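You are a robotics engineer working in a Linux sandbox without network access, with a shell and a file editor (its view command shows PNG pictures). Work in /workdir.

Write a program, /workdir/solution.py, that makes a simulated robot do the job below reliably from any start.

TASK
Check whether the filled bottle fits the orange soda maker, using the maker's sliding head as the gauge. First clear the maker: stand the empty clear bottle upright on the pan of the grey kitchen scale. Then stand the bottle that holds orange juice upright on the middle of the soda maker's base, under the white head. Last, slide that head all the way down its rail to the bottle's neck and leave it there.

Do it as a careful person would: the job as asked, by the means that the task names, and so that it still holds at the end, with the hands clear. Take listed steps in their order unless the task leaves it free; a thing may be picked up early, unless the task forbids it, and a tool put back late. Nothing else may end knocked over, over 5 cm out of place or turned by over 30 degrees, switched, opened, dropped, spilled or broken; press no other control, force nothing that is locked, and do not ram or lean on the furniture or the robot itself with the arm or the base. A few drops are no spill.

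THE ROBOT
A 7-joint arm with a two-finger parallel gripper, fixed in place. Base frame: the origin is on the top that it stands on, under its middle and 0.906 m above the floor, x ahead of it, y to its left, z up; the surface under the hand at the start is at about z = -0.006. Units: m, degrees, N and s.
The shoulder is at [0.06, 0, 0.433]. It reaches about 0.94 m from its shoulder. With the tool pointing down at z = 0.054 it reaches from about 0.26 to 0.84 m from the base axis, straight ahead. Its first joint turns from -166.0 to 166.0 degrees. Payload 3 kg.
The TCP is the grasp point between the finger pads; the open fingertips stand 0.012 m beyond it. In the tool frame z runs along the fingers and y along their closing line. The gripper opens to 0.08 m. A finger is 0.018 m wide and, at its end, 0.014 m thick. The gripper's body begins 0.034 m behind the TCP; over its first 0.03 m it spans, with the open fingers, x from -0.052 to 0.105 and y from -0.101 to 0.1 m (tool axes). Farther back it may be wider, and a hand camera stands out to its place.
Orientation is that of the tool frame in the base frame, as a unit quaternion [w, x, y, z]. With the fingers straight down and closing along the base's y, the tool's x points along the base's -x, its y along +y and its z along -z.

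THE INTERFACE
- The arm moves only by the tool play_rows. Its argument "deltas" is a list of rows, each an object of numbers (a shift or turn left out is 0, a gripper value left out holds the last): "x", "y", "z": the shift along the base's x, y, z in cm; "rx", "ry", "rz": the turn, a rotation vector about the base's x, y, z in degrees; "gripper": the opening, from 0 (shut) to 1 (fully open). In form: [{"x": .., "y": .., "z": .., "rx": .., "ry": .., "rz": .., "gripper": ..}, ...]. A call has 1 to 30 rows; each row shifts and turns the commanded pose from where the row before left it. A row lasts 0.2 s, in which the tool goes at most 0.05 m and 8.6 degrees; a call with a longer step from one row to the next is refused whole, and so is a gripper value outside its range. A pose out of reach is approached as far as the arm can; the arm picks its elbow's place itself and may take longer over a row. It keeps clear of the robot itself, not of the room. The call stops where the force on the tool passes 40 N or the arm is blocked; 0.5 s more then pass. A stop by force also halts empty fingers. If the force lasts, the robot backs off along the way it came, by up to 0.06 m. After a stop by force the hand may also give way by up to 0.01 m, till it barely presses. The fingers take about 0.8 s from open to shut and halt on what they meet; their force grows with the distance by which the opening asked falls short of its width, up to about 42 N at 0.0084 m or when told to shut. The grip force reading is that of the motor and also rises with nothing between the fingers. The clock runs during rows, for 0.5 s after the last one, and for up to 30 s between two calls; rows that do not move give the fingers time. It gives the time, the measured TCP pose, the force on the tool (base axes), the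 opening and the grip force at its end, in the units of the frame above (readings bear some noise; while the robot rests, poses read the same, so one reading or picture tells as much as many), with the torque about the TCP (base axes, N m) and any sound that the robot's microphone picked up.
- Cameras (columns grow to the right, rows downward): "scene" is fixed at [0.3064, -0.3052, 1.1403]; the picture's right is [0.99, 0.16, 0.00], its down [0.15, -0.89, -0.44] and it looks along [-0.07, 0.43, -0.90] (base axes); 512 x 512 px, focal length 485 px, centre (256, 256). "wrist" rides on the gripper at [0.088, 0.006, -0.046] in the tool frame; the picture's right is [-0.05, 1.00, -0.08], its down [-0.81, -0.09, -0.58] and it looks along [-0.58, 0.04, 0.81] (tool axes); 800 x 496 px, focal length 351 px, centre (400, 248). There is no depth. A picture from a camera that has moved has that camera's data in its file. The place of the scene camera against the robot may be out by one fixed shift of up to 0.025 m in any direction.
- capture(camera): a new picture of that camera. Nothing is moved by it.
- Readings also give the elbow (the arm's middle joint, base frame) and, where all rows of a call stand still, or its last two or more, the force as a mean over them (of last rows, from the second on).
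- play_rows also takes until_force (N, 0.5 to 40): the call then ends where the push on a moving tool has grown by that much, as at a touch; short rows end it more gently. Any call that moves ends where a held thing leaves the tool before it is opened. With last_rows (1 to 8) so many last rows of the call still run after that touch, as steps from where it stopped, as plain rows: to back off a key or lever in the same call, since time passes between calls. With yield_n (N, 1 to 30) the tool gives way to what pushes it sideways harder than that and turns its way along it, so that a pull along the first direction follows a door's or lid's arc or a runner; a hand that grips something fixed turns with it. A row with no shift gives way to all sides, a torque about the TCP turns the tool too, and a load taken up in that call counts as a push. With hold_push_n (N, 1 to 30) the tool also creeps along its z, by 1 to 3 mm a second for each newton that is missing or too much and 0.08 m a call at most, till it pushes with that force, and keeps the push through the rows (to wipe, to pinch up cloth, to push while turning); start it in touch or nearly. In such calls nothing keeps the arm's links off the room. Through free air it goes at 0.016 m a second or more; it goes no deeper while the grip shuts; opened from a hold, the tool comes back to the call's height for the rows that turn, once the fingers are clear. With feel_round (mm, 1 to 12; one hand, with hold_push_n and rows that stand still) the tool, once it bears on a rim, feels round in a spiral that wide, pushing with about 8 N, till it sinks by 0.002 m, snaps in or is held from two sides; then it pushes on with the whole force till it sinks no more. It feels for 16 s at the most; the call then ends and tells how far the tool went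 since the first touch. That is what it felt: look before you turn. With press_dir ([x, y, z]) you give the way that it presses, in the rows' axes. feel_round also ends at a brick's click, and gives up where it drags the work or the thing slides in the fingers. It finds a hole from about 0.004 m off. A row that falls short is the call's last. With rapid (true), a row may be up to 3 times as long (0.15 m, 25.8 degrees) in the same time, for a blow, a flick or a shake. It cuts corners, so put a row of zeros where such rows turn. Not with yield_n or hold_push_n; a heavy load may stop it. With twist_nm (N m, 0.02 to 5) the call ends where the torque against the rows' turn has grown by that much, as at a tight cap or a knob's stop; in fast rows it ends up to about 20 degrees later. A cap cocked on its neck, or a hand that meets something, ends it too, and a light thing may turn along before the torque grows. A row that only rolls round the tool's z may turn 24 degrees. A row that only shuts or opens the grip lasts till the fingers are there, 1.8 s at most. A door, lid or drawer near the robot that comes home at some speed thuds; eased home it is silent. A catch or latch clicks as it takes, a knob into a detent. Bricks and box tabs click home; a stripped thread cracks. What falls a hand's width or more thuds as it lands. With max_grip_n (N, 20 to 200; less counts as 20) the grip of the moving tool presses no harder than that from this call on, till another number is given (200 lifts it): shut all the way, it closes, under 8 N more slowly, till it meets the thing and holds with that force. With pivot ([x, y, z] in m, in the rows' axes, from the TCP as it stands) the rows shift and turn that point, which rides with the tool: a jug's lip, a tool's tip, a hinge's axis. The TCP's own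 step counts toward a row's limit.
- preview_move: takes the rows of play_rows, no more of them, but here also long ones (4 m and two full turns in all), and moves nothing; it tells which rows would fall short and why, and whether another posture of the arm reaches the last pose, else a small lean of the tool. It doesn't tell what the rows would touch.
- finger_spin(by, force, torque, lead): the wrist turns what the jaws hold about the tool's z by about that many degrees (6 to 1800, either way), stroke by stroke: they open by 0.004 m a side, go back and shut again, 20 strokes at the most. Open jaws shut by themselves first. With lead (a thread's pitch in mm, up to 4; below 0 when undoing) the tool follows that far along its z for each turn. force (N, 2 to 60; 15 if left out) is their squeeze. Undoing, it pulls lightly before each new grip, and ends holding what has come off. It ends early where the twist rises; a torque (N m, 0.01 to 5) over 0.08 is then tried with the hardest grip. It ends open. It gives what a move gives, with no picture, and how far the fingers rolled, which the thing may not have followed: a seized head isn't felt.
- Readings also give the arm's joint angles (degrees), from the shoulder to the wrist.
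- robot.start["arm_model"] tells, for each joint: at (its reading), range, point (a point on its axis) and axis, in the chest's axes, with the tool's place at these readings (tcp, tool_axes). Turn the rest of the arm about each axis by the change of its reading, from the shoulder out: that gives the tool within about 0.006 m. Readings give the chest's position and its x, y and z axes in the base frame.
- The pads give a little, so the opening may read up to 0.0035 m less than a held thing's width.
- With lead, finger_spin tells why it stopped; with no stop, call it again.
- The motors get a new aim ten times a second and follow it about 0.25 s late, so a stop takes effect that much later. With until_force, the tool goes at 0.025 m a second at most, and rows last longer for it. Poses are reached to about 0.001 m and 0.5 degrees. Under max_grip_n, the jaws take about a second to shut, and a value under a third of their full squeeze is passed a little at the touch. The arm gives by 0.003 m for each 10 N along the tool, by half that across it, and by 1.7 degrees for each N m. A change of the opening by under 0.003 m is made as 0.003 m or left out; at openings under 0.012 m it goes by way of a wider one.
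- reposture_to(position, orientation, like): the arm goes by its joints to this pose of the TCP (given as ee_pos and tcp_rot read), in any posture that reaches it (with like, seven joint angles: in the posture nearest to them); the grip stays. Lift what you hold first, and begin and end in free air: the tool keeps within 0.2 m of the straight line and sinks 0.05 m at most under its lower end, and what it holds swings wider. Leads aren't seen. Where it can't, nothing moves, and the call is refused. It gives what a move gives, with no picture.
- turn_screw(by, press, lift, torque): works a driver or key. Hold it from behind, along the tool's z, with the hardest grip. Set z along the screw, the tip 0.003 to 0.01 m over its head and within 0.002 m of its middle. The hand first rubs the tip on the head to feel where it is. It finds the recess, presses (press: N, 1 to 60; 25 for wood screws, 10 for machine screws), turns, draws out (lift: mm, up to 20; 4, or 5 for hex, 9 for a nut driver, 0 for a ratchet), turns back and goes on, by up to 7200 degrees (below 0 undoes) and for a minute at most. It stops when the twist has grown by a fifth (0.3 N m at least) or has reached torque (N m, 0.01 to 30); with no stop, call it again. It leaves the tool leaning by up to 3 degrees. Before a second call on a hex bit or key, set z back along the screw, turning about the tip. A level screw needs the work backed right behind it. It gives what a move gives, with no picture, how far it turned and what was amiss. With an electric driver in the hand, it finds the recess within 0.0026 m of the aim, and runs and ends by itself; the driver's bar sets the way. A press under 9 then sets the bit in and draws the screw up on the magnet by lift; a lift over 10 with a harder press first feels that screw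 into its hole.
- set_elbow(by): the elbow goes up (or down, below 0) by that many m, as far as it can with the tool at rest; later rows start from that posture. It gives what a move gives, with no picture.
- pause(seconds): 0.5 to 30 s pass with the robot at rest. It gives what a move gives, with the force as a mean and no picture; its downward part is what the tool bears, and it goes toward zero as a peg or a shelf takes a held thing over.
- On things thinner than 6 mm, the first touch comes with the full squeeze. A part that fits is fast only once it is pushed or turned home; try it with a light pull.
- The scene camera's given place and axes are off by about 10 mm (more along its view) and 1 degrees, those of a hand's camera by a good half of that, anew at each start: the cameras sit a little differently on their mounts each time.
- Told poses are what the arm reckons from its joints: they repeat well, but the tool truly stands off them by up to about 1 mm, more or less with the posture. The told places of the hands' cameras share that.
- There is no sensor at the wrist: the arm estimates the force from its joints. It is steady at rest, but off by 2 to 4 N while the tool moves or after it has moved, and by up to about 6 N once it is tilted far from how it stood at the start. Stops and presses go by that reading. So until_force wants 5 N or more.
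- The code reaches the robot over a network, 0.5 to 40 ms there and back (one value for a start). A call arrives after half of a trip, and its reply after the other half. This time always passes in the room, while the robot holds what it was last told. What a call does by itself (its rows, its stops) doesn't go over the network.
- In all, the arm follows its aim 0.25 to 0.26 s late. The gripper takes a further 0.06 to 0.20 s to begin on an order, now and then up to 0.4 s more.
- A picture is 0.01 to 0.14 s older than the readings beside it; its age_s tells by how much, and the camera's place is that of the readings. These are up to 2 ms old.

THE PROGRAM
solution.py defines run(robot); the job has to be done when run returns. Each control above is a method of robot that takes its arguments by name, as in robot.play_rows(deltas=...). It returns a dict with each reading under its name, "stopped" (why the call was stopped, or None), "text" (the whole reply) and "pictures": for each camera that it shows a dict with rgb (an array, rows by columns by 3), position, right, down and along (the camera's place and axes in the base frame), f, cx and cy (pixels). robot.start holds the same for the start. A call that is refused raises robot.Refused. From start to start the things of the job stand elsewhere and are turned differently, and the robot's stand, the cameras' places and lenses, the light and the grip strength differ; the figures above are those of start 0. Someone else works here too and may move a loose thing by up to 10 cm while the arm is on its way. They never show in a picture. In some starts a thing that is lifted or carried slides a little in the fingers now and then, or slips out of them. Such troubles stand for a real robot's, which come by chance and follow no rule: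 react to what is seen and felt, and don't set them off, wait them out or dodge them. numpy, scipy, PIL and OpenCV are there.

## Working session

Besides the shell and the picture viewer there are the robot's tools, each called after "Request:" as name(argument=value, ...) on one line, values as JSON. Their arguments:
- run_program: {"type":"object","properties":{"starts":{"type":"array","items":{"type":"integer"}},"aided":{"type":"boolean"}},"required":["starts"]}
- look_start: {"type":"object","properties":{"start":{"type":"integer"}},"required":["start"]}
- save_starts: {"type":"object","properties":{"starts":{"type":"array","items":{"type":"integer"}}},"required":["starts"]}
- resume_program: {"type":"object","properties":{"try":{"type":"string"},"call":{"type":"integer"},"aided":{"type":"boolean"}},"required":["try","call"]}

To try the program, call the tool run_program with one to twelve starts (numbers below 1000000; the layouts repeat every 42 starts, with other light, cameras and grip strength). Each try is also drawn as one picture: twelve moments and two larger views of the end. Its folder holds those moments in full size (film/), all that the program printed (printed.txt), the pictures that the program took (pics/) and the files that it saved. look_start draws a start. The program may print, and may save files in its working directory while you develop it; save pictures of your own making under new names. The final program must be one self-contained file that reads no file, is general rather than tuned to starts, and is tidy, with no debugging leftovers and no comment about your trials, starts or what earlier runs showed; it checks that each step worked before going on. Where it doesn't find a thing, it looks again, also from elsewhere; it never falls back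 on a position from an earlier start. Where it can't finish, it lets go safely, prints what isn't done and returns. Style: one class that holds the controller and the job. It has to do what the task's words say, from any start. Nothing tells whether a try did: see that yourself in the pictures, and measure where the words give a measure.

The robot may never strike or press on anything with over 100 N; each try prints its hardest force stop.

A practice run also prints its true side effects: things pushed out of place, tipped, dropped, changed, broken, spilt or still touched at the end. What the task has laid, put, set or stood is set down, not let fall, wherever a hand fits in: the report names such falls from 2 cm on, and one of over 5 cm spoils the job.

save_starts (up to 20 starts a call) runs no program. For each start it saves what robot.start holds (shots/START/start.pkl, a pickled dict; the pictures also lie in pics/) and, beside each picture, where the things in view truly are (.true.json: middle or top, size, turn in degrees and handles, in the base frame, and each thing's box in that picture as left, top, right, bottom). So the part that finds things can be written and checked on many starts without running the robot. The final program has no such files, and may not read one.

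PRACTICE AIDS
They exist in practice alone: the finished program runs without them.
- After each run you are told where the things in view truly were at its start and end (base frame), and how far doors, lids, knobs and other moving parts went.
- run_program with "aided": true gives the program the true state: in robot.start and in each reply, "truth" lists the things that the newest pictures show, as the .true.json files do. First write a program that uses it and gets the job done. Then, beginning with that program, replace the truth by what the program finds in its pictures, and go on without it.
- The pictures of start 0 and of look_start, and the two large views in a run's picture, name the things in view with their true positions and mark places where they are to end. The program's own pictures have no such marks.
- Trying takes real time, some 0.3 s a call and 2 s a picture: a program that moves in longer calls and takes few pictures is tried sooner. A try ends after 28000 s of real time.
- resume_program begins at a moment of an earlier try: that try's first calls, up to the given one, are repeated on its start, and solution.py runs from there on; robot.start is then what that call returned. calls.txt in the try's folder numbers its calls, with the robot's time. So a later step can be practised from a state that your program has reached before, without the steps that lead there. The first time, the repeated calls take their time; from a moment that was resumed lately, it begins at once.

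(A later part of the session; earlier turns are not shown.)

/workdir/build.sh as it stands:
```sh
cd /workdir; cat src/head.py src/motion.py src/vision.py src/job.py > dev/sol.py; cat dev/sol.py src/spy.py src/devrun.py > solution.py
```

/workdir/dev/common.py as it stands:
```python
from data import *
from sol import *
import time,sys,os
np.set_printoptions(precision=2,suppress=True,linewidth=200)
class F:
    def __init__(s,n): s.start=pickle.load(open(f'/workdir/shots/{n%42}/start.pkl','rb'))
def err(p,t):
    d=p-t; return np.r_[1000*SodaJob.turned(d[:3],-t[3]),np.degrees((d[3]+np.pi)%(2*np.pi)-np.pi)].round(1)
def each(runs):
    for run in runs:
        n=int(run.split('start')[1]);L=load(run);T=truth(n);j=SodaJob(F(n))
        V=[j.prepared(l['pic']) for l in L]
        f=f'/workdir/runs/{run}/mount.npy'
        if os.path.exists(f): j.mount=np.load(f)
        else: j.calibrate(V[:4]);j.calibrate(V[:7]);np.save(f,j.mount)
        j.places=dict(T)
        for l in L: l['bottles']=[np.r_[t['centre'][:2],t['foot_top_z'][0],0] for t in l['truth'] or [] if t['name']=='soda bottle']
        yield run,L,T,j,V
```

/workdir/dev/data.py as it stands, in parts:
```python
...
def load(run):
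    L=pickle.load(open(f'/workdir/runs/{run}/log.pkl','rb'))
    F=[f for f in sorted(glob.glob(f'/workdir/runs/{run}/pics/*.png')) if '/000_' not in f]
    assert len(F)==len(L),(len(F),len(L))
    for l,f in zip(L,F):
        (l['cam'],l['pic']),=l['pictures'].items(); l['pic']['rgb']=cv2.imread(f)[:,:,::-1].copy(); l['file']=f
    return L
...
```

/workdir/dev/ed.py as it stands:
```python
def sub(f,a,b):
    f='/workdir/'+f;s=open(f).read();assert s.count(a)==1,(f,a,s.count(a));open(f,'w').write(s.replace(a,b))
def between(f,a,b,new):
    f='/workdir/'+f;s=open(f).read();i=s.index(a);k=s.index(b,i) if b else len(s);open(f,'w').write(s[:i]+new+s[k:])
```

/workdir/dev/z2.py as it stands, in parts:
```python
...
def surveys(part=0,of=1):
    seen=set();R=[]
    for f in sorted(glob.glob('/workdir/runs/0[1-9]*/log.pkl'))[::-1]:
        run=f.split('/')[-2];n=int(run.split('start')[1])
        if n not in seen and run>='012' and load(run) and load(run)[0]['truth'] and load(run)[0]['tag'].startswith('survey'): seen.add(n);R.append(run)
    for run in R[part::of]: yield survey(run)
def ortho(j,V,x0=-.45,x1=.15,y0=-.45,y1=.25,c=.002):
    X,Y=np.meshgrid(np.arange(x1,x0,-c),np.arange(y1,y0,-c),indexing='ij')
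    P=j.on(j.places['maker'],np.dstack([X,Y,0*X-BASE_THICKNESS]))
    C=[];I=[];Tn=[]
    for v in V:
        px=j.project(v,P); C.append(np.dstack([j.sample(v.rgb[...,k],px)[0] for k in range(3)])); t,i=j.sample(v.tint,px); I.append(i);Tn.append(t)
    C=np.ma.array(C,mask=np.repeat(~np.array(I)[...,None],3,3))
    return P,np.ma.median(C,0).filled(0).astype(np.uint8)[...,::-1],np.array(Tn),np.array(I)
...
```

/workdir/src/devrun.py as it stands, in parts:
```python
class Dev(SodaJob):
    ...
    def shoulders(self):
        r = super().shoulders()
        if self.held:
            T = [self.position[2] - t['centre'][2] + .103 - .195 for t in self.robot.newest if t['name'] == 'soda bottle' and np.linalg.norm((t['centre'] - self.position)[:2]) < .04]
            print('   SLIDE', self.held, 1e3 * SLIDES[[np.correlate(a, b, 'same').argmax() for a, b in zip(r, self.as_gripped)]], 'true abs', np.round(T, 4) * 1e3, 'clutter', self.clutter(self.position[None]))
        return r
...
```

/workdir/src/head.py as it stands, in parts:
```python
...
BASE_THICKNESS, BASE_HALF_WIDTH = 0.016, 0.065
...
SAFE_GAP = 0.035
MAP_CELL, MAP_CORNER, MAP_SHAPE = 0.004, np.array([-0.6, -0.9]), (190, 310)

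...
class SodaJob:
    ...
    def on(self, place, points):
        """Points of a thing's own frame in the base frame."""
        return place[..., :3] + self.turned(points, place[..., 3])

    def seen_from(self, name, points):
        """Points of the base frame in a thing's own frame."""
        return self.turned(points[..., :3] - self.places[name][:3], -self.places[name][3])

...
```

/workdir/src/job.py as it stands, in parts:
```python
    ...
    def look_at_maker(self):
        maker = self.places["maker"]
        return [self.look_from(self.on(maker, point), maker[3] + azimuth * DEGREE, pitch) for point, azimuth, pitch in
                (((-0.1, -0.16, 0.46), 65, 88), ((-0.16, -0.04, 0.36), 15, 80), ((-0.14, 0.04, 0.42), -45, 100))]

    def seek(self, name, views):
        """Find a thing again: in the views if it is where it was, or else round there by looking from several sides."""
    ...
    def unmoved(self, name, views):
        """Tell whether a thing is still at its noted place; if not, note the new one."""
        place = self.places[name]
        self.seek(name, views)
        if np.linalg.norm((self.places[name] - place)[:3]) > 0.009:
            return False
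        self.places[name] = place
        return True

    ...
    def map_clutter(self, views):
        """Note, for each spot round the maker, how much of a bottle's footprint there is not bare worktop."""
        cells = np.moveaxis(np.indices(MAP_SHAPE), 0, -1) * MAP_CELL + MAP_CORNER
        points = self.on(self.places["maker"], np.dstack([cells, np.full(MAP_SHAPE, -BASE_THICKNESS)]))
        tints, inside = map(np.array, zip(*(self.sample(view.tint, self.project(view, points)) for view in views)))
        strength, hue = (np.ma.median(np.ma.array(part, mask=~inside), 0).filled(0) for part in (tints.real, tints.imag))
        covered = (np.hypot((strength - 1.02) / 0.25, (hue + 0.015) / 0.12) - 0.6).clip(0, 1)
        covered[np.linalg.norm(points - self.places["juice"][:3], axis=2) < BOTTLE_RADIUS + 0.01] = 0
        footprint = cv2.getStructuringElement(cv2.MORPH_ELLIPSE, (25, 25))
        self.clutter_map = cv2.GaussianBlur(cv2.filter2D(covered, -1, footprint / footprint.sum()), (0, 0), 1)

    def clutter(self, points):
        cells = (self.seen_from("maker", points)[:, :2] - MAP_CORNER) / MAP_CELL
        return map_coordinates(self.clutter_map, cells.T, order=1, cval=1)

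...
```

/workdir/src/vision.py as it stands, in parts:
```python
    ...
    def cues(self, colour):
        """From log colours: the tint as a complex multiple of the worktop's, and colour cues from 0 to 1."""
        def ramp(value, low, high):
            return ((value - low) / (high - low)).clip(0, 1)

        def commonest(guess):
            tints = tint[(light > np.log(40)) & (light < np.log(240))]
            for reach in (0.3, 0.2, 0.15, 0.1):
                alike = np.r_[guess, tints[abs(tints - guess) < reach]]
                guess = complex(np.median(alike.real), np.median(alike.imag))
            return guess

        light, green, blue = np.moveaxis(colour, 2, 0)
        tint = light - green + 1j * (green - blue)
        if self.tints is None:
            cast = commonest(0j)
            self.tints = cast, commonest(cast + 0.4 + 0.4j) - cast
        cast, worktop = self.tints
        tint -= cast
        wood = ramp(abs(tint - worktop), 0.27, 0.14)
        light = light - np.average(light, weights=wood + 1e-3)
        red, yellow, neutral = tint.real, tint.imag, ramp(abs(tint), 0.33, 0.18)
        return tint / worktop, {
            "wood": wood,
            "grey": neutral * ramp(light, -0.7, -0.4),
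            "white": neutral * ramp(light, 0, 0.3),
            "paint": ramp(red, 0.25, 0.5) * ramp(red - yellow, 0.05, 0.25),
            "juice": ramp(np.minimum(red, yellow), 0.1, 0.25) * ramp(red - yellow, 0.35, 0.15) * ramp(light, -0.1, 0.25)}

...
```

View /workdir/dev/m.png

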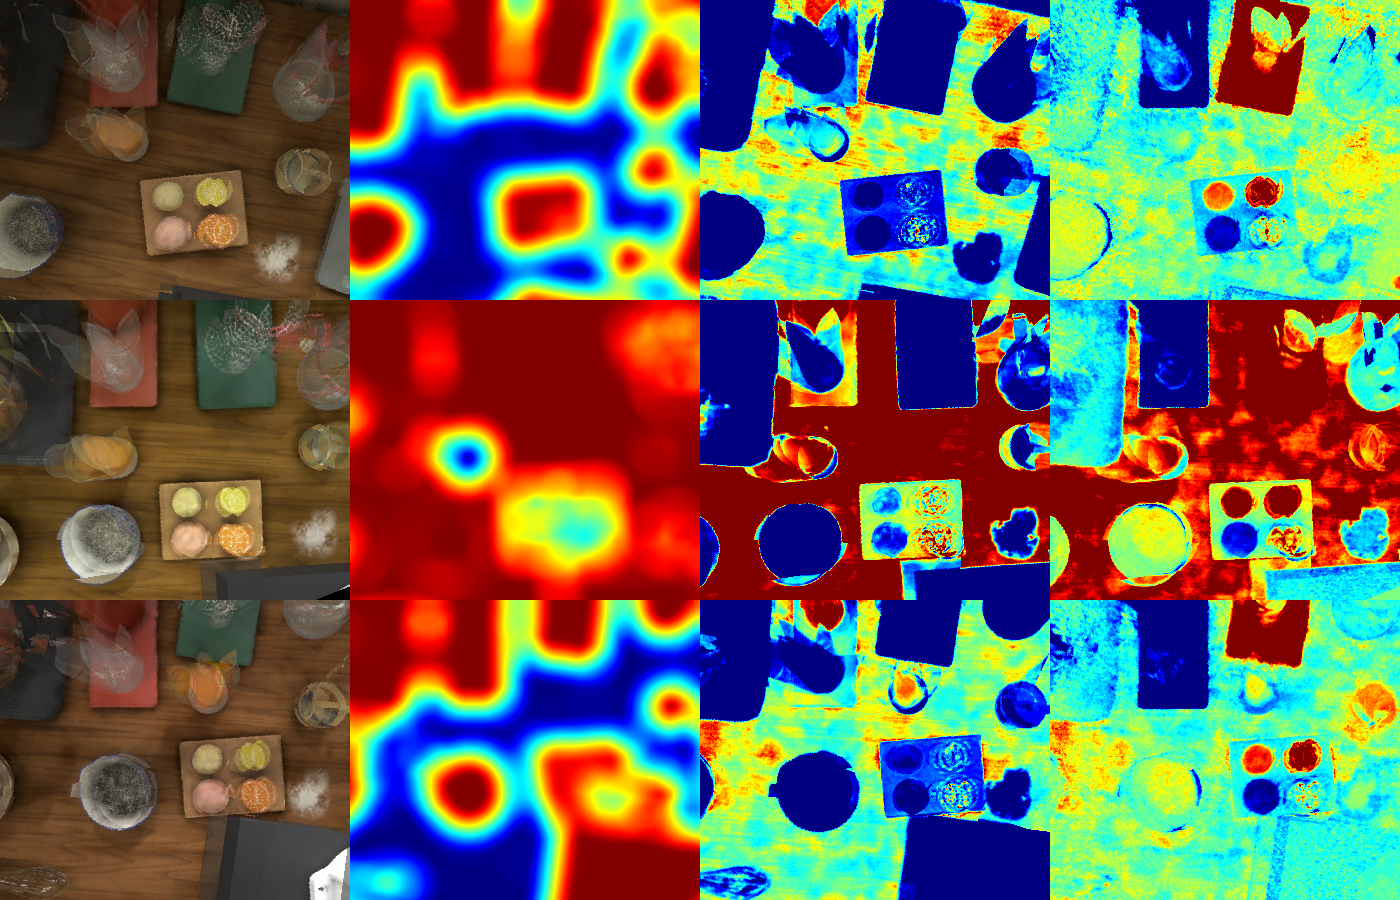

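```bash
cd /workdir/dev && cat > z3.py <<'EOF'
from z2 import *
def chroma(rgb):
    c=np.log(cv2.GaussianBlur(rgb.astype(np.float32),(0,0),.8)+4)[::3,::3]; l,g,b=np.moveaxis(c,2,0)
    t=l-g+1j*(g-b); return t[(l>np.log(40))&(l<np.log(240))]
out=[]
for run,L,T,j,V in surveys(int(sys.argv[1]),2):
    j.places=dict(T); P,im,Tn,I=ortho(j,V,-.35,-.07,-.45,.25,.004)
    t=(np.ma.median(np.ma.array(Tn.real,mask=~I),0)+1j*np.ma.median(np.ma.array(Tn.imag,mask=~I),0)).compressed()*j.tints[1]
    g=complex(np.median(t.real),np.median(t.imag))
    for r in(.3,.2,.1,.1): a=t[abs(t-g)<r]; g=complex(np.median(a.real),np.median(a.imag))
    out.append((run,j.tints,g,[chroma(v.rgb).astype(np.complex64) for v in V[:4]]))
pickle.dump(out,open(f'/tmp/t{sys.argv[1]}.pkl','wb'))
EOF
(python z3.py 0 & python z3.py 1; wait); python - <<'EOF'
import pickle,numpy as np
O=sum((pickle.load(open(f'/tmp/t{i}.pkl','rb')) for i in (0,1)),[])
for run,(c,w),g,_ in sorted(O,key=lambda o:-abs(o[2]-o[1][1])): print(run,np.round(c,2),np.round(w,2),np.round(g,2),np.round(g/w,2))
EOF
```

```text
020_start66 (-0.03+0.04j) (0.28+0.43j) (0.36+0.77j) (1.65+0.23j)
015_start1021 (-0.05+0.1j) (0.39+0.44j) (0.37+0.41j) (0.94-0.02j)
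017_start46 (0.06+0.01j) (0.44+0.67j) (0.46+0.69j) (1.04-0.01j)
015_start21 (0.06+0.07j) (0.4+0.6j) (0.42+0.61j) (1.04-0.01j)
018_start22 (0.05+0.07j) (0.37+0.54j) (0.39+0.55j) (1.04-0.01j)
013_start11 (0.02-0.05j) (0.39+0.57j) (0.4+0.59j) (1.04+0.01j)
017_start43 (0.02+0.03j) (0.3+0.52j) (0.29+0.5j) (0.96-0.01j)
014_start10 (0.07+0.05j) (0.41+0.48j) (0.43+0.49j) (1.03+0.01j)
015_start23 (0.03+0.04j) (0.44+0.43j) (0.46+0.44j) (1.03+0j)
020_start65 (0.03+0.12j) (0.35+0.5j) (0.35+0.52j) (1.03+0j)
019_start57 (-0.06+0.02j) (0.43+0.4j) (0.45+0.41j) (1.03+0j)
020_start68 (0.12+0.03j) (0.39+0.44j) (0.4+0.46j) (1.03-0j)
014_start9 (0.03-0.01j) (0.33+0.48j) (0.33+0.46j) (0.97-0.01j)
019_start55 (-0.02+0.12j) (0.29+0.59j) (0.29+0.6j) (1.02+0j)
012_start1 (-0+0.05j) (0.33+0.49j) (0.32+0.47j) (0.97-0.01j)
020_start60 (0.12+0.03j) (0.43+0.55j) (0.44+0.57j) (1.02+0j)
017_start45 (0.02-0.03j) (0.37+0.42j) (0.36+0.4j) (0.97-0.01j)
017_start42 (0.02+0j) (0.3+0.6j) (0.3+0.59j) (0.98-0.01j)
020_start53 -0.06j (0.35+0.48j) (0.36+0.49j) (1.02-0.01j)
018_start26 (-0+0.06j) (0.32+0.61j) (0.33+0.62j) (1.02-0j)
020_start64 (-0+0.01j) (0.42+0.54j) (0.43+0.54j) (1-0.02j)
020_start62 (-0.04+0.04j) (0.33+0.59j) (0.34+0.6j) (1.02-0j)
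020_start52 (0.06-0.03j) (0.38+0.44j) (0.39+0.44j) (1.02-0.01j)
014_start17 (0.05+0.09j) (0.42+0.57j) (0.43+0.57j) (1.01-0.02j)
014_start13 (0.06-0.01j) (0.34+0.46j) (0.34+0.45j) (0.98-0.01j)
015_start27 (0.07-0.01j) (0.42+0.43j) (0.43+0.44j) (1.02+0j)
014_start15 (0.01-0.14j) (0.4+0.57j) (0.41+0.56j) (1-0.02j)
017_start48 (-0.02+0.04j) (0.37+0.5j) (0.38+0.51j) (1.02-0j)
019_start59 (0.02+0.03j) (0.39+0.56j) (0.41+0.56j) (1.01-0.01j)
015_start24 (0.02-0.01j) (0.4+0.52j) (0.41+0.53j) (1.02+0j)
018_start29 (0.11-0.05j) (0.46+0.46j) (0.47+0.46j) (1.02-0.01j)
015_start71 (0.04-0.01j) (0.41+0.55j) (0.42+0.55j) (1.01-0.01j)
017_start44 (0.04+0.01j) (0.41+0.61j) (0.41+0.6j) (0.99-0j)
019_start56 (0.05+0.05j) (0.35+0.48j) (0.36+0.49j) (1.01-0.01j)
013_start4 (-0.03+0.02j) (0.39+0.64j) (0.39+0.63j) (0.99-0.01j)
020_start61 (0.02+0.11j) (0.35+0.52j) (0.36+0.52j) (1-0.01j)
017_start50 (0.03+0.13j) (0.32+0.49j) (0.32+0.5j) (1.01+0j)
012_start12 (0.02-0.05j) (0.35+0.44j) (0.35+0.45j) (1.01+0.01j)
012_start0 (0.08-0.05j) (0.32+0.43j) (0.32+0.43j) (1.01+0j)
019_start58 (0.05-0j) (0.41+0.44j) (0.42+0.43j) (1-0.01j)
016_start28 (-0.03+0.02j) (0.33+0.4j) (0.34+0.39j) (0.99-0.01j)
013_start20 (0.12+0.07j) (0.32+0.61j) (0.33+0.61j) (1-0.01j)
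020_start63 (-0.02-0.03j) (0.35+0.61j) (0.36+0.61j) (1-0.01j)
014_start18 (0.06+0.06j) (0.38+0.4j) (0.39+0.39j) (0.99-0.01j)
015_start1010 (-0.03+0.01j) (0.4+0.64j) (0.4+0.64j) (1-0.01j)
013_start25 (-0.07+0.08j) (0.38+0.5j) (0.38+0.51j) (1.01+0.01j)
015_start19 (0.01-0.03j) (0.33+0.39j) (0.33+0.39j) (0.99-0j)
014_start16 (-0.03-0.1j) (0.37+0.57j) (0.37+0.57j) (0.99-0.01j)
015_start113 (-0.03+0.14j) (0.4+0.65j) (0.4+0.64j) (0.99-0.01j)
014_start14 (-0.03+0.04j) (0.35+0.54j) (0.35+0.55j) (1.01-0j)
012_start5 (0.06+0.08j) (0.37+0.51j) (0.37+0.51j) (1.01-0.01j)
020_start54 (0.06-0j) (0.43+0.52j) (0.43+0.52j) (0.99-0.01j)
017_start49 (-0.03+0.09j) (0.4+0.52j) (0.41+0.52j) (1.01-0.01j)
013_start7 (0.03-0.02j) (0.36+0.5j) (0.36+0.49j) (0.99-0.01j)
013_start8 0.04j (0.34+0.46j) (0.35+0.46j) (1-0.01j)
017_start47 (-0+0.03j) (0.32+0.4j) (0.32+0.4j) (1-0j)
018_start51 (0.06-0j) (0.35+0.4j) (0.35+0.4j) (1-0j)
014_start6 (0.01-0.04j) (0.35+0.53j) (0.34+0.53j) (1-0j)
013_start2 (-0.04-0.01j) (0.39+0.36j) (0.38+0.36j) (1+0j)
013_start3 (0.07+0.01j) (0.37+0.63j) (0.37+0.63j) (1-0j)
020_start67 (-0.01+0.03j) (0.42+0.52j) (0.42+0.52j) (1-0j)
```

```bash
cd /workdir/dev && python - <<'EOF'
import pickle,numpy as np,cv2
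O=sum((pickle.load(open(f'/tmp/t{i}.pkl','rb')) for i in (0,1)),[])
def ms(t,g,R):
    for r in R:
        a=np.r_[g,t[abs(t-g)<r]]; g=complex(np.median(a.real),np.median(a.imag))
    return g
for k in range(4):
  for name,g0,R in (('old',.4+.4j,(.3,.2,.15,.1)),('a',.38+.58j,(.35,.25,.15,.1)),('b',.4+.65j,(.4,.25,.15,.1)),('c',.4+.7j,(.45,.3,.2,.1))):
    E=[abs(ms(T[k],c+g0,R)-c-g) for run,(c,w),g,T in O]
    print(k,name,np.sort(E)[-4:].round(2))
  S=[(abs(T[k]-c-g)<.13).sum()/(abs(T[k]-c-.4-.65j)<.4).sum() for run,(c,w),g,T in O]; print('   share',np.sort(S)[:5].round(2))
  for R in ((.3,.2,.15,.1),(.4,.25,.15,.1)):
    print('   cast',R,np.sort([abs(ms(T[k],0j,R)-c) for run,(c,w),g,T in O])[-5:].round(2))
EOF
```

```text
0 old [0.03 0.03 0.04 0.35]
0 a [0.03 0.03 0.03 0.04]
0 b [0.03 0.03 0.03 0.04]
0 c [0.03 0.03 0.03 0.04]
   share [0.52 0.56 0.56 0.58 0.58]
   cast (0.3, 0.2, 0.15, 0.1) [0. 0. 0. 0. 0.]
   cast (0.4, 0.25, 0.15, 0.1) [0. 0. 0. 0. 0.]
1 old [0.03 0.04 0.06 0.18]
1 a [0.03 0.03 0.03 0.04]
1 b [0.03 0.03 0.03 0.04]
1 c [0.03 0.03 0.03 0.04]
   share [0.53 0.56 0.57 0.57 0.58]
   cast (0.3, 0.2, 0.15, 0.1) [0.07 0.08 0.09 0.09 0.11]
   cast (0.4, 0.25, 0.15, 0.1) [0.07 0.07 0.09 0.1  0.11]
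2 old [0.04 0.05 0.05 0.08]
2 a [0.04 0.04 0.05 0.05]
2 b [0.04 0.04 0.05 0.05]
2 c [0.04 0.04 0.05 0.05]
   share [0.55 0.56 0.56 0.58 0.58]
   cast (0.3, 0.2, 0.15, 0.1) [0.08 0.09 0.09 0.1  0.13]
   cast (0.4, 0.25, 0.15, 0.1) [0.08 0.08 0.09 0.1  0.13]
3 old [0.07 0.07 0.07 0.08]
3 a [0.07 0.07 0.07 0.08]
3 b [0.07 0.07 0.07 0.08]
3 c [0.06 0.07 0.07 0.08]
   share [0.64 0.66 0.66 0.67 0.68]
   cast (0.3, 0.2, 0.15, 0.1) [0.12 0.12 0.12 0.13 0.15]
   cast (0.4, 0.25, 0.15, 0.1) [0.12 0.12 0.12 0.13 0.15]
```

```bash
cd /workdir/dev && python - <<'EOF'
import json,pickle,glob,numpy as np
for t in json.load(open('/workdir/shots/0/pics/000_scene.true.json'))['things']: print({k:v for k,v in t.items() if k not in('box',)})
for f in sorted(glob.glob('/workdir/runs/*/log.pkl')):
    L=pickle.load(open(f,'rb')); seen={}
    B=[]
    for i,l in enumerate(L):
        for t in l.get('truth') or []:
            p=np.array(t.get('centre',t.get('top')))
            if t['name'] in('soda maker base','soda maker','kitchen scale pan'):
                if t['name'] in seen and abs(seen[t['name']]-p).max()>.0005: print(f,i,t['name'],p-seen[t['name']])
                seen[t['name']]=p
EOF
grep -h "SEARCH maker 1 " ../runs/0[12]*/trace.txt | sed 's/.*\] \[\(.*\)\] err \[\(.*\)\]/\1 \2/' | awk '{e=sqrt($3*$3+$4*$4); if(e>4) print e,$1,$2; n++} END{print n}'
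```

```text
{'name': 'soda bottle', 'centre': [0.485, 0.374, 0.113], 'size': [0.08, 0.077, 0.206], 'yaw': -98.0, 'tilt': 0, 'foot_top_z': [0.01, 0.216]}
{'name': 'kitchen scale pan', 'top': [0.248, -0.188, 0.012], 'size': [0.146, 0.14], 'yaw': -91.0}
{'name': 'soda bottle', 'centre': [0.298, 0.346, 0.097], 'size': [0.08, 0.077, 0.206], 'yaw': -87.0, 'tilt': 0, 'foot_top_z': [-0.006, 0.2]}
{'name': 'soda maker base', 'top': [0.485, 0.374, 0.01], 'size': [0.028, 0.028], 'yaw': -98.0}
{'name': 'soda maker head', 'centre': [0.506, 0.371, 0.311], 'handles': [[0.47, 0.376, 0.312]], 'moves': 'slides', 'axis': [0.0, 0.0, -1.0], 'now': 0.0004, 'shut_open': [0.0, 0.075]}
14.0071 0.54 0.59
4.01995 0.8 0.9
4.08534 0.47 0.3
4.01123 0.51 0.28
4.25441 0.81 0.69
4.88774 0.59 0.45
4.51885 0.83 0.73
6.1327 0.7 0.64
7.76466 0.6 0.37
11.7239 0.63 0.31
4.51221 0.55 0.35
6.04152 0.59 0.56
5.81808 0.7 0.69
9.41329 0.62 0.33
10.7168 0.62 0.35
5.75674 0.81 0.75
5.85235 0.79 0.76
15.1427 0.55 0.38
28.4255 0.57 0.3
34.5607 0.56 0.28
127Traceback (most recent call last):
  File "<stdin>", line 7, in <module>
AttributeError: 'tuple' object has no attribute 'get'
```

```bash
cd /workdir/dev && python - <<'EOF'
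import json,pickle,glob,numpy as np
for f in sorted(glob.glob('/workdir/runs/*/log.pkl')):
    if f<'/workdir/runs/006': continue
    L=pickle.load(open(f,'rb')); seen={}
    for i,l in enumerate(L):
        for t in l.get('truth') or []:
            p=np.array(t.get('centre',t.get('top')))
            if t['name'] in('soda maker base','soda maker','kitchen scale pan'):
                if t['name'] in seen and abs(seen[t['name']]-p).max()>.0005: print(f,i,t['name'],p-seen[t['name']])
                seen[t['name']]=p
EOF
grep -h "maker 1 " ../runs/0[12]*/trace.txt | wc -l; for f in ../runs/0[12]*/trace.txt; do awk -v f=$f '/play_r/{exit} /TRUTH bottle/{n++} END{if(n>2)print f,n}' $f; done; grep -B3 -A3 "SEARCH maker 1 .*0.54 0.59" ../runs/0[12]*/trace.txt | cut -c1-220
```

```text
127
../runs/012_start12/trace.txt-   pause 0 35.8 [0.2498, 0.3122, 0.3411] F [0.3, -0.5, 0.3] g 0.0799 0.1 [54, -21, 1, 154, 9, 54, 39] 
../runs/012_start12/trace.txt-   capture 7 wrist clear_maker/pick/look_at
../runs/012_start12/trace.txt-   SEARCH juice 1 0.012 [0.3484 0.3302 0.0007 0.1703] [0.59 0.79] err [0.4 0.2 1.7]
../runs/012_start12/trace.txt:   SEARCH maker 1 0.012 [0.5038 0.3544 0.0167 0.1744] [0.54 0.59] err [13.8  2.4  1.7]
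../runs/012_start12/trace.txt-   repost 0 38.1 [0.2706, 0.2476, 0.2616] F [-0.7, -0.4, -0.8] g 0.0799 0.0 [64, -7, 4, 158, -48, 60, 14] 
../runs/012_start12/trace.txt-   repost 0 40.2 [0.2646, 0.3152, 0.2263] F [-1.6, -0.8, -0.8] g 0.0799 0.1 [76, 6, 4, 163, -106, 67, -12] 
../runs/012_start12/trace.txt-   pause 0 41.3 [0.2648, 0.315, 0.2264] F [-1.6, -0.8, -0.8] g 0.0799 0.0 [76, 6, 4, 163, -106, 66, -12] 
```

```bash
cd /workdir/dev && python - <<'EOF'
import json,pickle,glob,numpy as np
N={}
for f in sorted(glob.glob('/workdir/runs/020*/log.pkl')):
    L=pickle.load(open(f,'rb'))
    for l in L:
        for t in l.get('truth') or []: N[t['name']]={k:v for k,v in t.items() if k!='box'}
for v in N.values(): print(v)
EOF
cat ../runs/020_start65/calls.txt | tail -5; ls ../runs | tr '\n' ' '
```

```text
{'name': 'soda bottle', 'centre': [0.536, 0.313, 0.117], 'size': [0.08, 0.077, 0.206], 'yaw': -124.0, 'tilt': 0, 'foot_top_z': [0.014, 0.22]}
{'name': 'soda maker base', 'top': [0.537, 0.313, 0.014], 'size': [0.028, 0.028], 'yaw': -91.0}
{'name': 'soda maker head', 'centre': [0.558, 0.313, 0.24], 'handles': [[0.522, 0.314, 0.241]], 'moves': 'slides', 'axis': [0.0, 0.0, -1.0], 'now': 0.075, 'shut_open': [0.0, 0.075]}
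{'name': 'citrus press lever', 'centre': [0.567, 0.131, 0.31], 'handles': [[0.547, 0.134, 0.403]], 'moves': 'turns', 'axis': [0.16, 0.99, 0.0], 'pivot': [0.644, 0.119, 0.198], 'now': 59.9, 'shut_open': [-8.0, 70.0]}
{'name': 'kitchen scale pan', 'top': [0.248, -0.231, 0.016], 'size': [0.146, 0.14], 'yaw': -101.0}
{'name': 'churn crank', 'centre': [0.548, -0.095, 0.202], 'handles': [[0.56, -0.108, 0.214]], 'moves': 'turns', 'axis': [0.0, 0.0, -1.0], 'pivot': [0.519, -0.065, 0.184], 'now': -0.0, 'shut_open': [0.0, 360.0]}
{'name': 'kitchen window sash', 'centre': [0.748, -0.137, 0.482], 'handles': [[0.705, -0.132, 0.295]], 'moves': 'slides', 'axis': [0.0, 0.0, 1.0], 'now': -0.0, 'shut_open': [0.0, 0.305]}
{'name': 'soda maker gas button', 'centre': [0.662, 0.311, 0.36], 'handles': [[0.662, 0.311, 0.363]], 'moves': 'slides', 'axis': [0.0, 0.0, -1.0], 'now': -0.0, 'shut_open': [0.0, 0.003]}
{'name': 'pepper mill crank', 'centre': [0.542, -0.299, 0.152], 'handles': [[0.54, -0.319, 0.164]], 'moves': 'turns', 'axis': [0.0, 0.0, -1.0], 'pivot': [0.547, -0.254, 0.134], 'now': -0.0, 'shut_open': [0.0, 360.0]}
{'name': 'jar lid', 'centre': [0.177, -0.573, 0.109], 'size': [0.077, 0.076, 0.016], 'yaw': -97.0, 'tilt': 0, 'foot_top_z': [0.101, 0.117]}
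{'name': 'stand mixer speed dial', 'centre': [0.616, 0.455, 0.286], 'handles': [[0.616, 0.456, 0.286]], 'moves': 'turns', 'axis': [0.12, 0.99, 0.0], 'pivot': [0.617, 0.466, 0.286], 'now': 0.0, 'shut_open': [0.0, 120.0]}
{'name': 'soda maker', 'centre': [0.592, 0.312, 0.178], 'size': [0.13, 0.24, 0.36], 'yaw': -91.0, 'tilt': 0, 'foot_top_z': [-0.002, 0.358]}
{'name': 'citrus press', 'centre': [0.565, 0.131, 0.105], 'size': [0.15, 0.215, 0.215], 'yaw': -99.0, 'tilt': 0, 'foot_top_z': [-0.002, 0.213]}
{'name': 'stand mixer head', 'centre': [0.551, 0.536, 0.283], 'handles': [[0.375, 0.557, 0.286]], 'moves': 'turns', 'axis': [0.12, 0.99, 0.0], 'pivot': [0.674, 0.521, 0.23], 'now': -0.0, 'shut_open': [0.0, 50.0]}
{'name': 'drinking glass', 'centre': [0.543, 0.135, 0.049], 'size': [0.072, 0.068, 0.075], 'yaw': -99.0, 'tilt': 0, 'foot_top_z': [0.012, 0.087]}
{'name': 'stand mixer beater', 'centre': [0.47, 0.545, 0.129], 'moves': 'turns', 'axis': [0.0, 0.0, 1.0], 'pivot': [0.47, 0.545, 0.186], 'now': 0.0, 'shut_open': [0.0, 180.0]}
{'name': 'lemon half', 'centre': [0.26, 0.102, 0.024], 'size': [0.058, 0.058, 0.028], 'yaw': -104.0, 'tilt': 180, 'foot_top_z': [0.01, 0.038]}
{'name': 'mixer bowl', 'centre': [0.468, 0.527, 0.113], 'size': [0.237, 0.2, 0.15], 'yaw': -97.0, 'tilt': 0, 'foot_top_z': [0.038, 0.188], 'handles': [[0.455, 0.416, 0.138]]}
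{'name': 'rice bowl', 'centre': [0.203, 0.399, 0.031], 'size': [0.14, 0.136, 0.066], 'yaw': -73.0, 'tilt': 0, 'foot_top_z': [-0.002, 0.064]}
{'name': 'orange half', 'centre': [0.189, 0.12, 0.026], 'size': [0.068, 0.068, 0.033], 'yaw': -104.0, 'tilt': 180, 'foot_top_z': [0.01, 0.043]}
{'name': 'fruit board', 'centre': [0.233, 0.15, 0.004], 'size': [0.2, 0.15, 0.012], 'yaw': -104.0, 'tilt': 0, 'foot_top_z': [-0.002, 0.01]}
{'name': 'cream jug', 'centre': [0.357, -0.073, 0.053], 'size': [0.131, 0.084, 0.111], 'yaw': -97.0, 'tilt': 0, 'foot_top_z': [-0.002, 0.109], 'handles': [[0.35, -0.131, 0.068]]}
{'name': 'stand mixer', 'centre': [0.54, 0.537, 0.11], 'size': [0.254, 0.35, 0.224], 'yaw': -97.0, 'tilt': 0, 'foot_top_z': [-0.002, 0.222]}
{'name': 'kitchen scale', 'centre': [0.23, -0.227, 0.007], 'size': [0.17, 0.22, 0.018], 'yaw': -101.0, 'tilt': 0, 'foot_top_z': [-0.002, 0.016]}
{'name': 'kitchen scale tare button', 'centre': [0.135, -0.264, 0.017], 'handles': [[0.135, -0.264, 0.018]], 'moves': 'slides', 'axis': [0.0, 0.0, -1.0], 'now': -0.0, 'shut_open': [0.0, 0.002]}
{'name': 'butter churn', 'centre': [0.519, -0.065, 0.09], 'size': [0.128, 0.122, 0.185], 'yaw': -46.0, 'tilt': 0, 'foot_top_z': [-0.002, 0.183]}
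{'name': 'churn paddle', 'centre': [0.519, -0.065, 0.053], 'moves': 'turns', 'axis': [0.0, 0.0, -1.0], 'pivot': [0.519, -0.065, 0.098], 'now': 0.0, 'shut_open': [0.0, 360.0]}
{'name': 'measuring cup', 'centre': [0.361, -0.383, 0.048], 'size': [0.09, 0.086, 0.1], 'yaw': -97.0, 'tilt': 0, 'foot_top_z': [-0.002, 0.098]}
{'name': 'pepper mill', 'centre': [0.547, -0.254, 0.065], 'size': [0.13, 0.13, 0.135], 'yaw': -97.0, 'tilt': 0, 'foot_top_z': [-0.002, 0.133]}
{'name': 'pepper mill drawer', 'centre': [0.538, -0.253, 0.028], 'handles': [[0.471, -0.245, 0.038]], 'moves': 'slides', 'axis': [-0.99, 0.12, 0.0], 'now': 0.0, 'shut_open': [0.0, 0.08]}
{'name': 'jar sealer door', 'centre': [0.413, -0.479, 0.107], 'handles': [[0.376, -0.541, 0.108]], 'moves': 'turns', 'axis': [0.0, 0.0, -1.0], 'pivot': [0.423, -0.391, -0.002], 'now': 0.0, 'shut_open': [0.0, 110.0]}
{'name': 'canning jar', 'centre': [0.177, -0.573, 0.056], 'size': [0.078, 0.074, 0.116], 'yaw': -97.0, 'tilt': 0, 'foot_top_z': [-0.002, 0.114]}
{'name': 'jar sealer', 'centre': [0.602, -0.392, 0.097], 'size': [0.24, 0.18, 0.2], 'yaw': -86.0, 'tilt': 0, 'foot_top_z': [-0.003, 0.197]}
{'name': 'jar sealer pump button', 'centre': [0.404, -0.593, 0.078], 'handles': [[0.402, -0.592, 0.078]], 'moves': 'slides', 'axis': [0.99, -0.12, 0.0], 'now': -0.0, 'shut_open': [0.0, 0.003]}
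{'name': 'egg', 'centre': [0.183, 0.607, 0.027], 'size': [0.056, 0.043, 0.042], 'yaw': -128.0, 'tilt': 0, 'foot_top_z': [0.006, 0.048]}
132 191.3 s capture
133 194.2 s reposture_to
134 195.3 s pause
135 195.4 s capture
136 197.4 s reposture_to
003_start0 004_start3 005_start3 005_start4 006_start3 006_start4 007_start1 007_start11 007_start15 007_start2 007_start20 007_start25 007_start29 007_start8 008_start20 009_start0 009_start1 009_start12 009_start5 010_start1 011_start1 012_start0 012_start1 012_start12 012_start5 013_start11 013_start2 013_start20 013_start25 013_start3 013_start4 013_start7 013_start8 014_start10 014_start13 014_start14 014_start15 014_start16 014_start17 014_start18 014_start29 014_start6 014_start9 015_start1010 015_start1021 015_start113 015_start19 015_start21 015_start22 015_start23 015_start24 015_start26 015_start27 015_start28 015_start71 016_start28 017_start42 017_start43 017_start44 017_start45 017_start46 017_start47 017_start48 017_start49 017_start50 017_start51 018_start22 018_start26 018_start29 018_start51 019_start52 019_start53 019_start54 019_start55 019_start56 019_start57 019_start58 019_start59 020_start52 020_start53 020_start54 020_start60 020_start61 020_start62 020_start63 020_start64 020_start65 020_start66 020_start67 020_start68 
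```

```bash
cd /workdir/dev && python - <<'EOF'
from ed import *
sub('src/vision.py',"(0.3, 0.2, 0.15, 0.1)","(0.4, 0.25, 0.15, 0.1)")
sub('src/vision.py',"cast + 0.4 + 0.4j","cast + 0.4 + 0.65j")
sub('src/head.py',"np.array([-0.6, -0.9]), (190, 310)","np.array([-0.1, -0.6]), (220, 330)")
sub('src/job.py','''for each spot round the maker, how''','''for each spot in reach, how''')
sub('src/job.py','''points = self.on(self.places["maker"], np.dstack([cells, np.full(MAP_SHAPE, -BASE_THICKNESS)]))''','''points = np.dstack([cells, np.full(MAP_SHAPE, self.worktop)])''')
sub('src/job.py','''        cells = (self.seen_from("maker", points)[:, :2] - MAP_CORNER) / MAP_CELL
        return map_coordinates(self.clutter_map, cells.T, order=1, cval=1)''','''        return map_coordinates(self.clutter_map, ((points[:, :2] - MAP_CORNER) / MAP_CELL).T, order=1, cval=1)''')
sub('src/job.py','''        self.seek(name, views)
        if np.linalg.norm((self.places[name] - place)[:3]) > 0.009:
            return False
''','''
        def moved(views):
            self.seek(name, views)
            return np.linalg.norm((self.places[name] - place)[:3]) > 0.009

        # One view can misplace the maker, where a bottle hides the edge of its base.
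        if moved(views) and (name != "maker" or moved(self.look_at_maker())):
            return False
''')
EOF
cd ..; sh build.sh; grep -h "SEARCH maker 7" runs/020*/trace.txt | cut -c1-120; for f in runs/020*; do echo $f; grep "SLIDE" $f/trace.txt | tr -s ' ' | tr '\n' ';' | sed 's/SLIDE//g;s/true abs//g;s/clutter//g'; echo; done
```

```text
   SEARCH maker 7 0.02 [0.5227 0.3999 0.0149 0.0955] [0.52 0.7 ] err [-2.3 -1.1  3.9]
   SEARCH maker 7 0.02 [ 0.7885  0.0706  0.007  -0.7615] [0.56 0.6 ] err [-0.5  1.6 -1. ]
   SEARCH maker 7 0.02 [0.4882 0.351  0.0177 0.1712] [0.6  0.69] err [-1.8 -1.   2.7]
   SEARCH maker 7 0.02 [ 0.4542  0.3772  0.0104 -0.0903] [0.61 0.8 ] err [-0.8  0.2  0.4]
   SEARCH maker 7 0.02 [ 0.5028  0.4121  0.0153 -0.0617] [0.57 0.77] err [-1.2  0.1  0.3]
   SEARCH maker 7 0.02 [ 0.4528  0.5804  0.0138 -0.0043] [0.56 0.76] err [-1.2 -0.6  0.8]
   SEARCH maker 7 0.02 [0.4948 0.5412 0.0115 0.1123] [0.56 0.77] err [-1.2 -1.8 -0.5]
   SEARCH maker 7 0.02 [ 0.4736  0.306   0.0096 -0.0297] [0.53 0.76] err [-1.4 -1.   0.6]
   SEARCH maker 7 0.02 [0.5133 0.3489 0.0091 0.1746] [0.54 0.74] err [-0.7 -0.1  0.1]
   SEARCH maker 7 0.02 [ 0.5188  0.3293  0.0085 -0.0693] [0.63 0.77] err [-0.2  0.3 -0.5]
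   SEARCH maker 7 0.02 [0.3845 0.4132 0.014  0.1285] [0.62 0.79] err [-0.5  0.2  1. ]
   SEARCH maker 7 0.02 [ 0.5366  0.3121  0.0142 -0.0279] [0.6  0.72] err [-0.4 -0.9  0.2]
runs/020_start52
  juice [0.5 1. ]  [4.]  [0.0016];  juice [1. 0.]  [4.1]  [0.0024];  empty [1. 0.5]  [4.4]  [0.0126];  juice [ 0. -0.5]  [4.1]  [0.003];  juice [-5. 0.]  [4.2]  [0.0123];
runs/020_start53
  empty [0. 0.]  [-0.5]  [0.0303];  juice [10.5 11.5]  [11.3]  [0.0005];  juice [0.5 0. ]  [-0.6]  [0.0006];  juice [0.5 1. ]  [-0.2]  [0.0325];
runs/020_start54
  juice [ 0.5 -1. ]  [3.3]  [0.01];  empty [0.5 0. ]  [3.2]  [0.0381];  juice [-1.5 0. ]  [2.1]  [0.0006];  juice [0.5 0.5]  [1.7]  [0.037];
runs/020_start60
  empty [0.5 1. ]  [1.1]  [0.035];  juice [0. 0.5]  [0.8]  [0.0124];  juice [0. 0.5]  [0.6]  [0.0334];
runs/020_start61
  juice [-0.5 -0.5]  [0.6]  [0.0022];  empty [0. 0.]  [-0.1]  [0.1924];  juice [-1.5 0.5]  [0.3]  [0.0021];  juice [-1.5 0.5]  [0.9]  [0.1917];
runs/020_start62
  juice [-0.5 -0.5]  [1.6]  [0.0078];  empty [0. 1.]  [0.7]  [0.0936];  juice [11.5 9. ]  [12.7]  [0.0017];  juice [0. 1.]  [1.1]  [0.0019];  juice [0.5 0.5]  [0.7]  [0.0918];
runs/020_start63
  empty [-1.5 -0.5]  [-1.]  [0.0501];  juice [ 8. 11.]  [10.3]  [0.013];  juice [-1.5 0. ]  [0.1]  [0.0098];  juice [-0.5 1. ]  [0.4]  [0.0504];
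runs/020_start64
  juice [0.5 1. ]  [1.3]  [0.0088];  empty [3. 3.]  [3.7]  [0.0502];  juice [-0.5 0. ]  [0.7]  [0.0028];  juice [-6.5 1. ]  [0.4]  [0.0499];
runs/020_start65
  juice [ 0. -1.]  [0.4]  [0.0203];
runs/020_start66

runs/020_start67
  empty [ 0. -1.5]  [1.]  [0.0666];  juice [1. 0.]  [1.]  [0.0025];  juice [0. 1.]  [0.6]  [0.0673];
runs/020_start68
  juice [ 0. -1.]  [0.5]  [0.0071];  empty [-1. -0.5]  [1.]  [0.0258];  juice [ 0. -1.]  [0.5]  [0.0005];  juice [0.5 0. ]  [0.1]  [0.0259];
```

```bash
cd /workdir/dev && cat simall.sh s.sh; sed -n 1,60p sim.py
```

```text
sh /workdir/build.sh; cd /workdir/dev; export OMP_NUM_THREADS=1 OPENBLAS_NUM_THREADS=1; (python sim.py $(seq 0 14) > o1.txt 2>&1 & python sim.py $(seq 15 29) > o2.txt 2>&1; wait); cat o1.txt o2.txt
for r in "$@"; do echo == $r; grep "SEARCH\|capture\|Trouble\|REFUSED\|moved\|STANCES" /workdir/runs/$r/trace.txt | sed 's/^ *//; s/ wrist//; s/  */ /g; s/SEARCH /  /' | awk 'NR>12' | cut -c1-140; done
"""kinematic offline run of the job with perception replaced by truth"""
from common import *
class Rob:
    class Refused(Exception):pass
    def __init__(s,n): s.start=pickle.load(open(f'/workdir/shots/{n}/start.pkl','rb'));s.w=.08;s.n=0;s.rep=[]
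    def state(s,q):
        j=s.j;t,R,_,_=j.forward(q[None]);return {'ee_pos':t[0],'tcp_rot':np.roll(Rotation.from_matrix(R[0]).as_quat(),1),'joint angles':np.degrees(q),'grip_width':s.w,'force':[0,0,0],'stopped':None}
    def mon(s,q,rows):
        j=s.j;Q=np.linspace(j.joints,q,15);lo,hi=j.arm['range'].T;s.lim=min(s.lim,np.minimum(np.degrees(Q)-lo,hi-np.degrees(Q)).min())
        B=j.obstacles(());names=['col','plate','pole']+(['air'] if len(B)==4 else['mcol','head','noz','wall','mixer','bowl','lever','far'][:len(B)-3])
        for b in BOTTLES:
            if b in j.places and b!=j.held and not(rows and np.linalg.norm(j.forward(Q)[0][:,:2]-j.places[b][:2],axis=1).min()<.01): B=B+j.bottle_blocks(j.places[b]);names+=[b,b]
        if os.environ.get('V'):
            f=sys._getframe(2);c=[]
            while f.f_code.co_name!='work': c.append(f.f_code.co_name[:6]);f=f.f_back
            G=j.gaps(Q,B,j.held).min(0);st=j.stances(q[None])[0];tl=np.degrees(np.arccos((j.forward(Q)[1]@j.tool(0,GRIP_PITCH)[2])[:,2].clip(-1,1))).max()*bool(j.held)
            if (G.min()<.005 and s.w>0) or tl>18 or os.environ['V']=='2': print('   ','/'.join(c[::-1]),j.seen_from('maker',st) if 'maker' in j.places else '',np.degrees(q).round().astype(int),f'tilt {tl:.0f}',' '.join(f'{n} {1000*g:.0f}' for n,g in zip(names,G) if g<.015))
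        for n,g in zip(names,j.gaps(Q,B,j.held).min(0)):
            if not(s.w==0 and n in('head','noz')): s.g[n]=min(s.g.get(n,1),g)
        if j.held: s.tilt=max(s.tilt,np.degrees(np.arccos((j.forward(Q)[1]@j.tool(0,GRIP_PITCH)[2])[:,2].clip(-1,1))).max())
    def reposture_to(s,position,orientation,like): s.n+=1;s.mon(np.radians(like),0);return s.state(np.radians(like))
    def play_rows(s,deltas,**k):
        j=s.j
        if 'gripper' in deltas[0]:
            s.w=.08*deltas[0]['gripper']
            if s.w==0 and j.stances(j.joints[None])[0][4]<1:s.w=.043
            if j.held and s.w>.045: j.T[j.held]=j.places[j.held].copy()
            return s.state(j.joints)
        st=j.stances(j.joints[None])[0];st[:3]+=sum(np.array([d.get(a,0) for a in 'xyz']) for d in deltas)/100
        if j.held: st[2]=max(st[2],j.level(st[:3])+GRIP_HEIGHT)
        if s.w==0: st[2]=max(st[2],j.places['maker'][2]+.256)
        q=j.postures(st[None])[0][0];s.mon(q,1);return s.state(q)
class J(SodaJob):
    def look(s): return 1
    def calibrate(s,v): pass
    def shoulders(s): return np.eye(121)[:2]
    def find(s,name,*a): s.places[name]=s.T[name].copy();return True
    def map_clutter(s,v): s.clutter_map=np.zeros(MAP_SHAPE);s.clutter_map[:,:140]=1;s.clutter_map[:105]=1
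    def grip_stances(s,foot,b):
        r=super().grip_stances(foot,b);s.robot.rep.append(f"{np.degrees(s.wrapped(r[0,3]-s.places['maker'][3])):.0f}/{np.degrees(r[0,5]):.0f}/{s.strain(s.postures(r)[0],s.obstacles(b),False).mean():.0f}");return r
def one(n,move=None):
    r=Rob(n);j=J(r);r.j=j;j.T=truth(n);j.T['head']=j.T['maker']-(0,0,.075,0);r.g={};r.tilt=0;r.lim=99;t=time.time()
    if move: move(j)
    import io,contextlib
    o=io.StringIO()
    with contextlib.redirect_stdout(o):
        try: j.work()
        except RuntimeError as e:
            import traceback;print('FAIL',e,'/'.join(f.name for f in traceback.extract_tb(e.__traceback__)[2:]))
    print(n,f'{time.time()-t:.0f}s legs {r.n} tilt {r.tilt:.0f} lim {r.lim:.0f}',' '.join(r.rep),'|',' '.join(f'{k} {1000*g:.0f}' for k,g in r.g.items() if g<.018),o.getvalue().strip().replace('Done: the juice bottle fits the soda maker.',''),flush=True)
if __name__=='__main__':
    for n in map(int,sys.argv[1:]): one(n)
```

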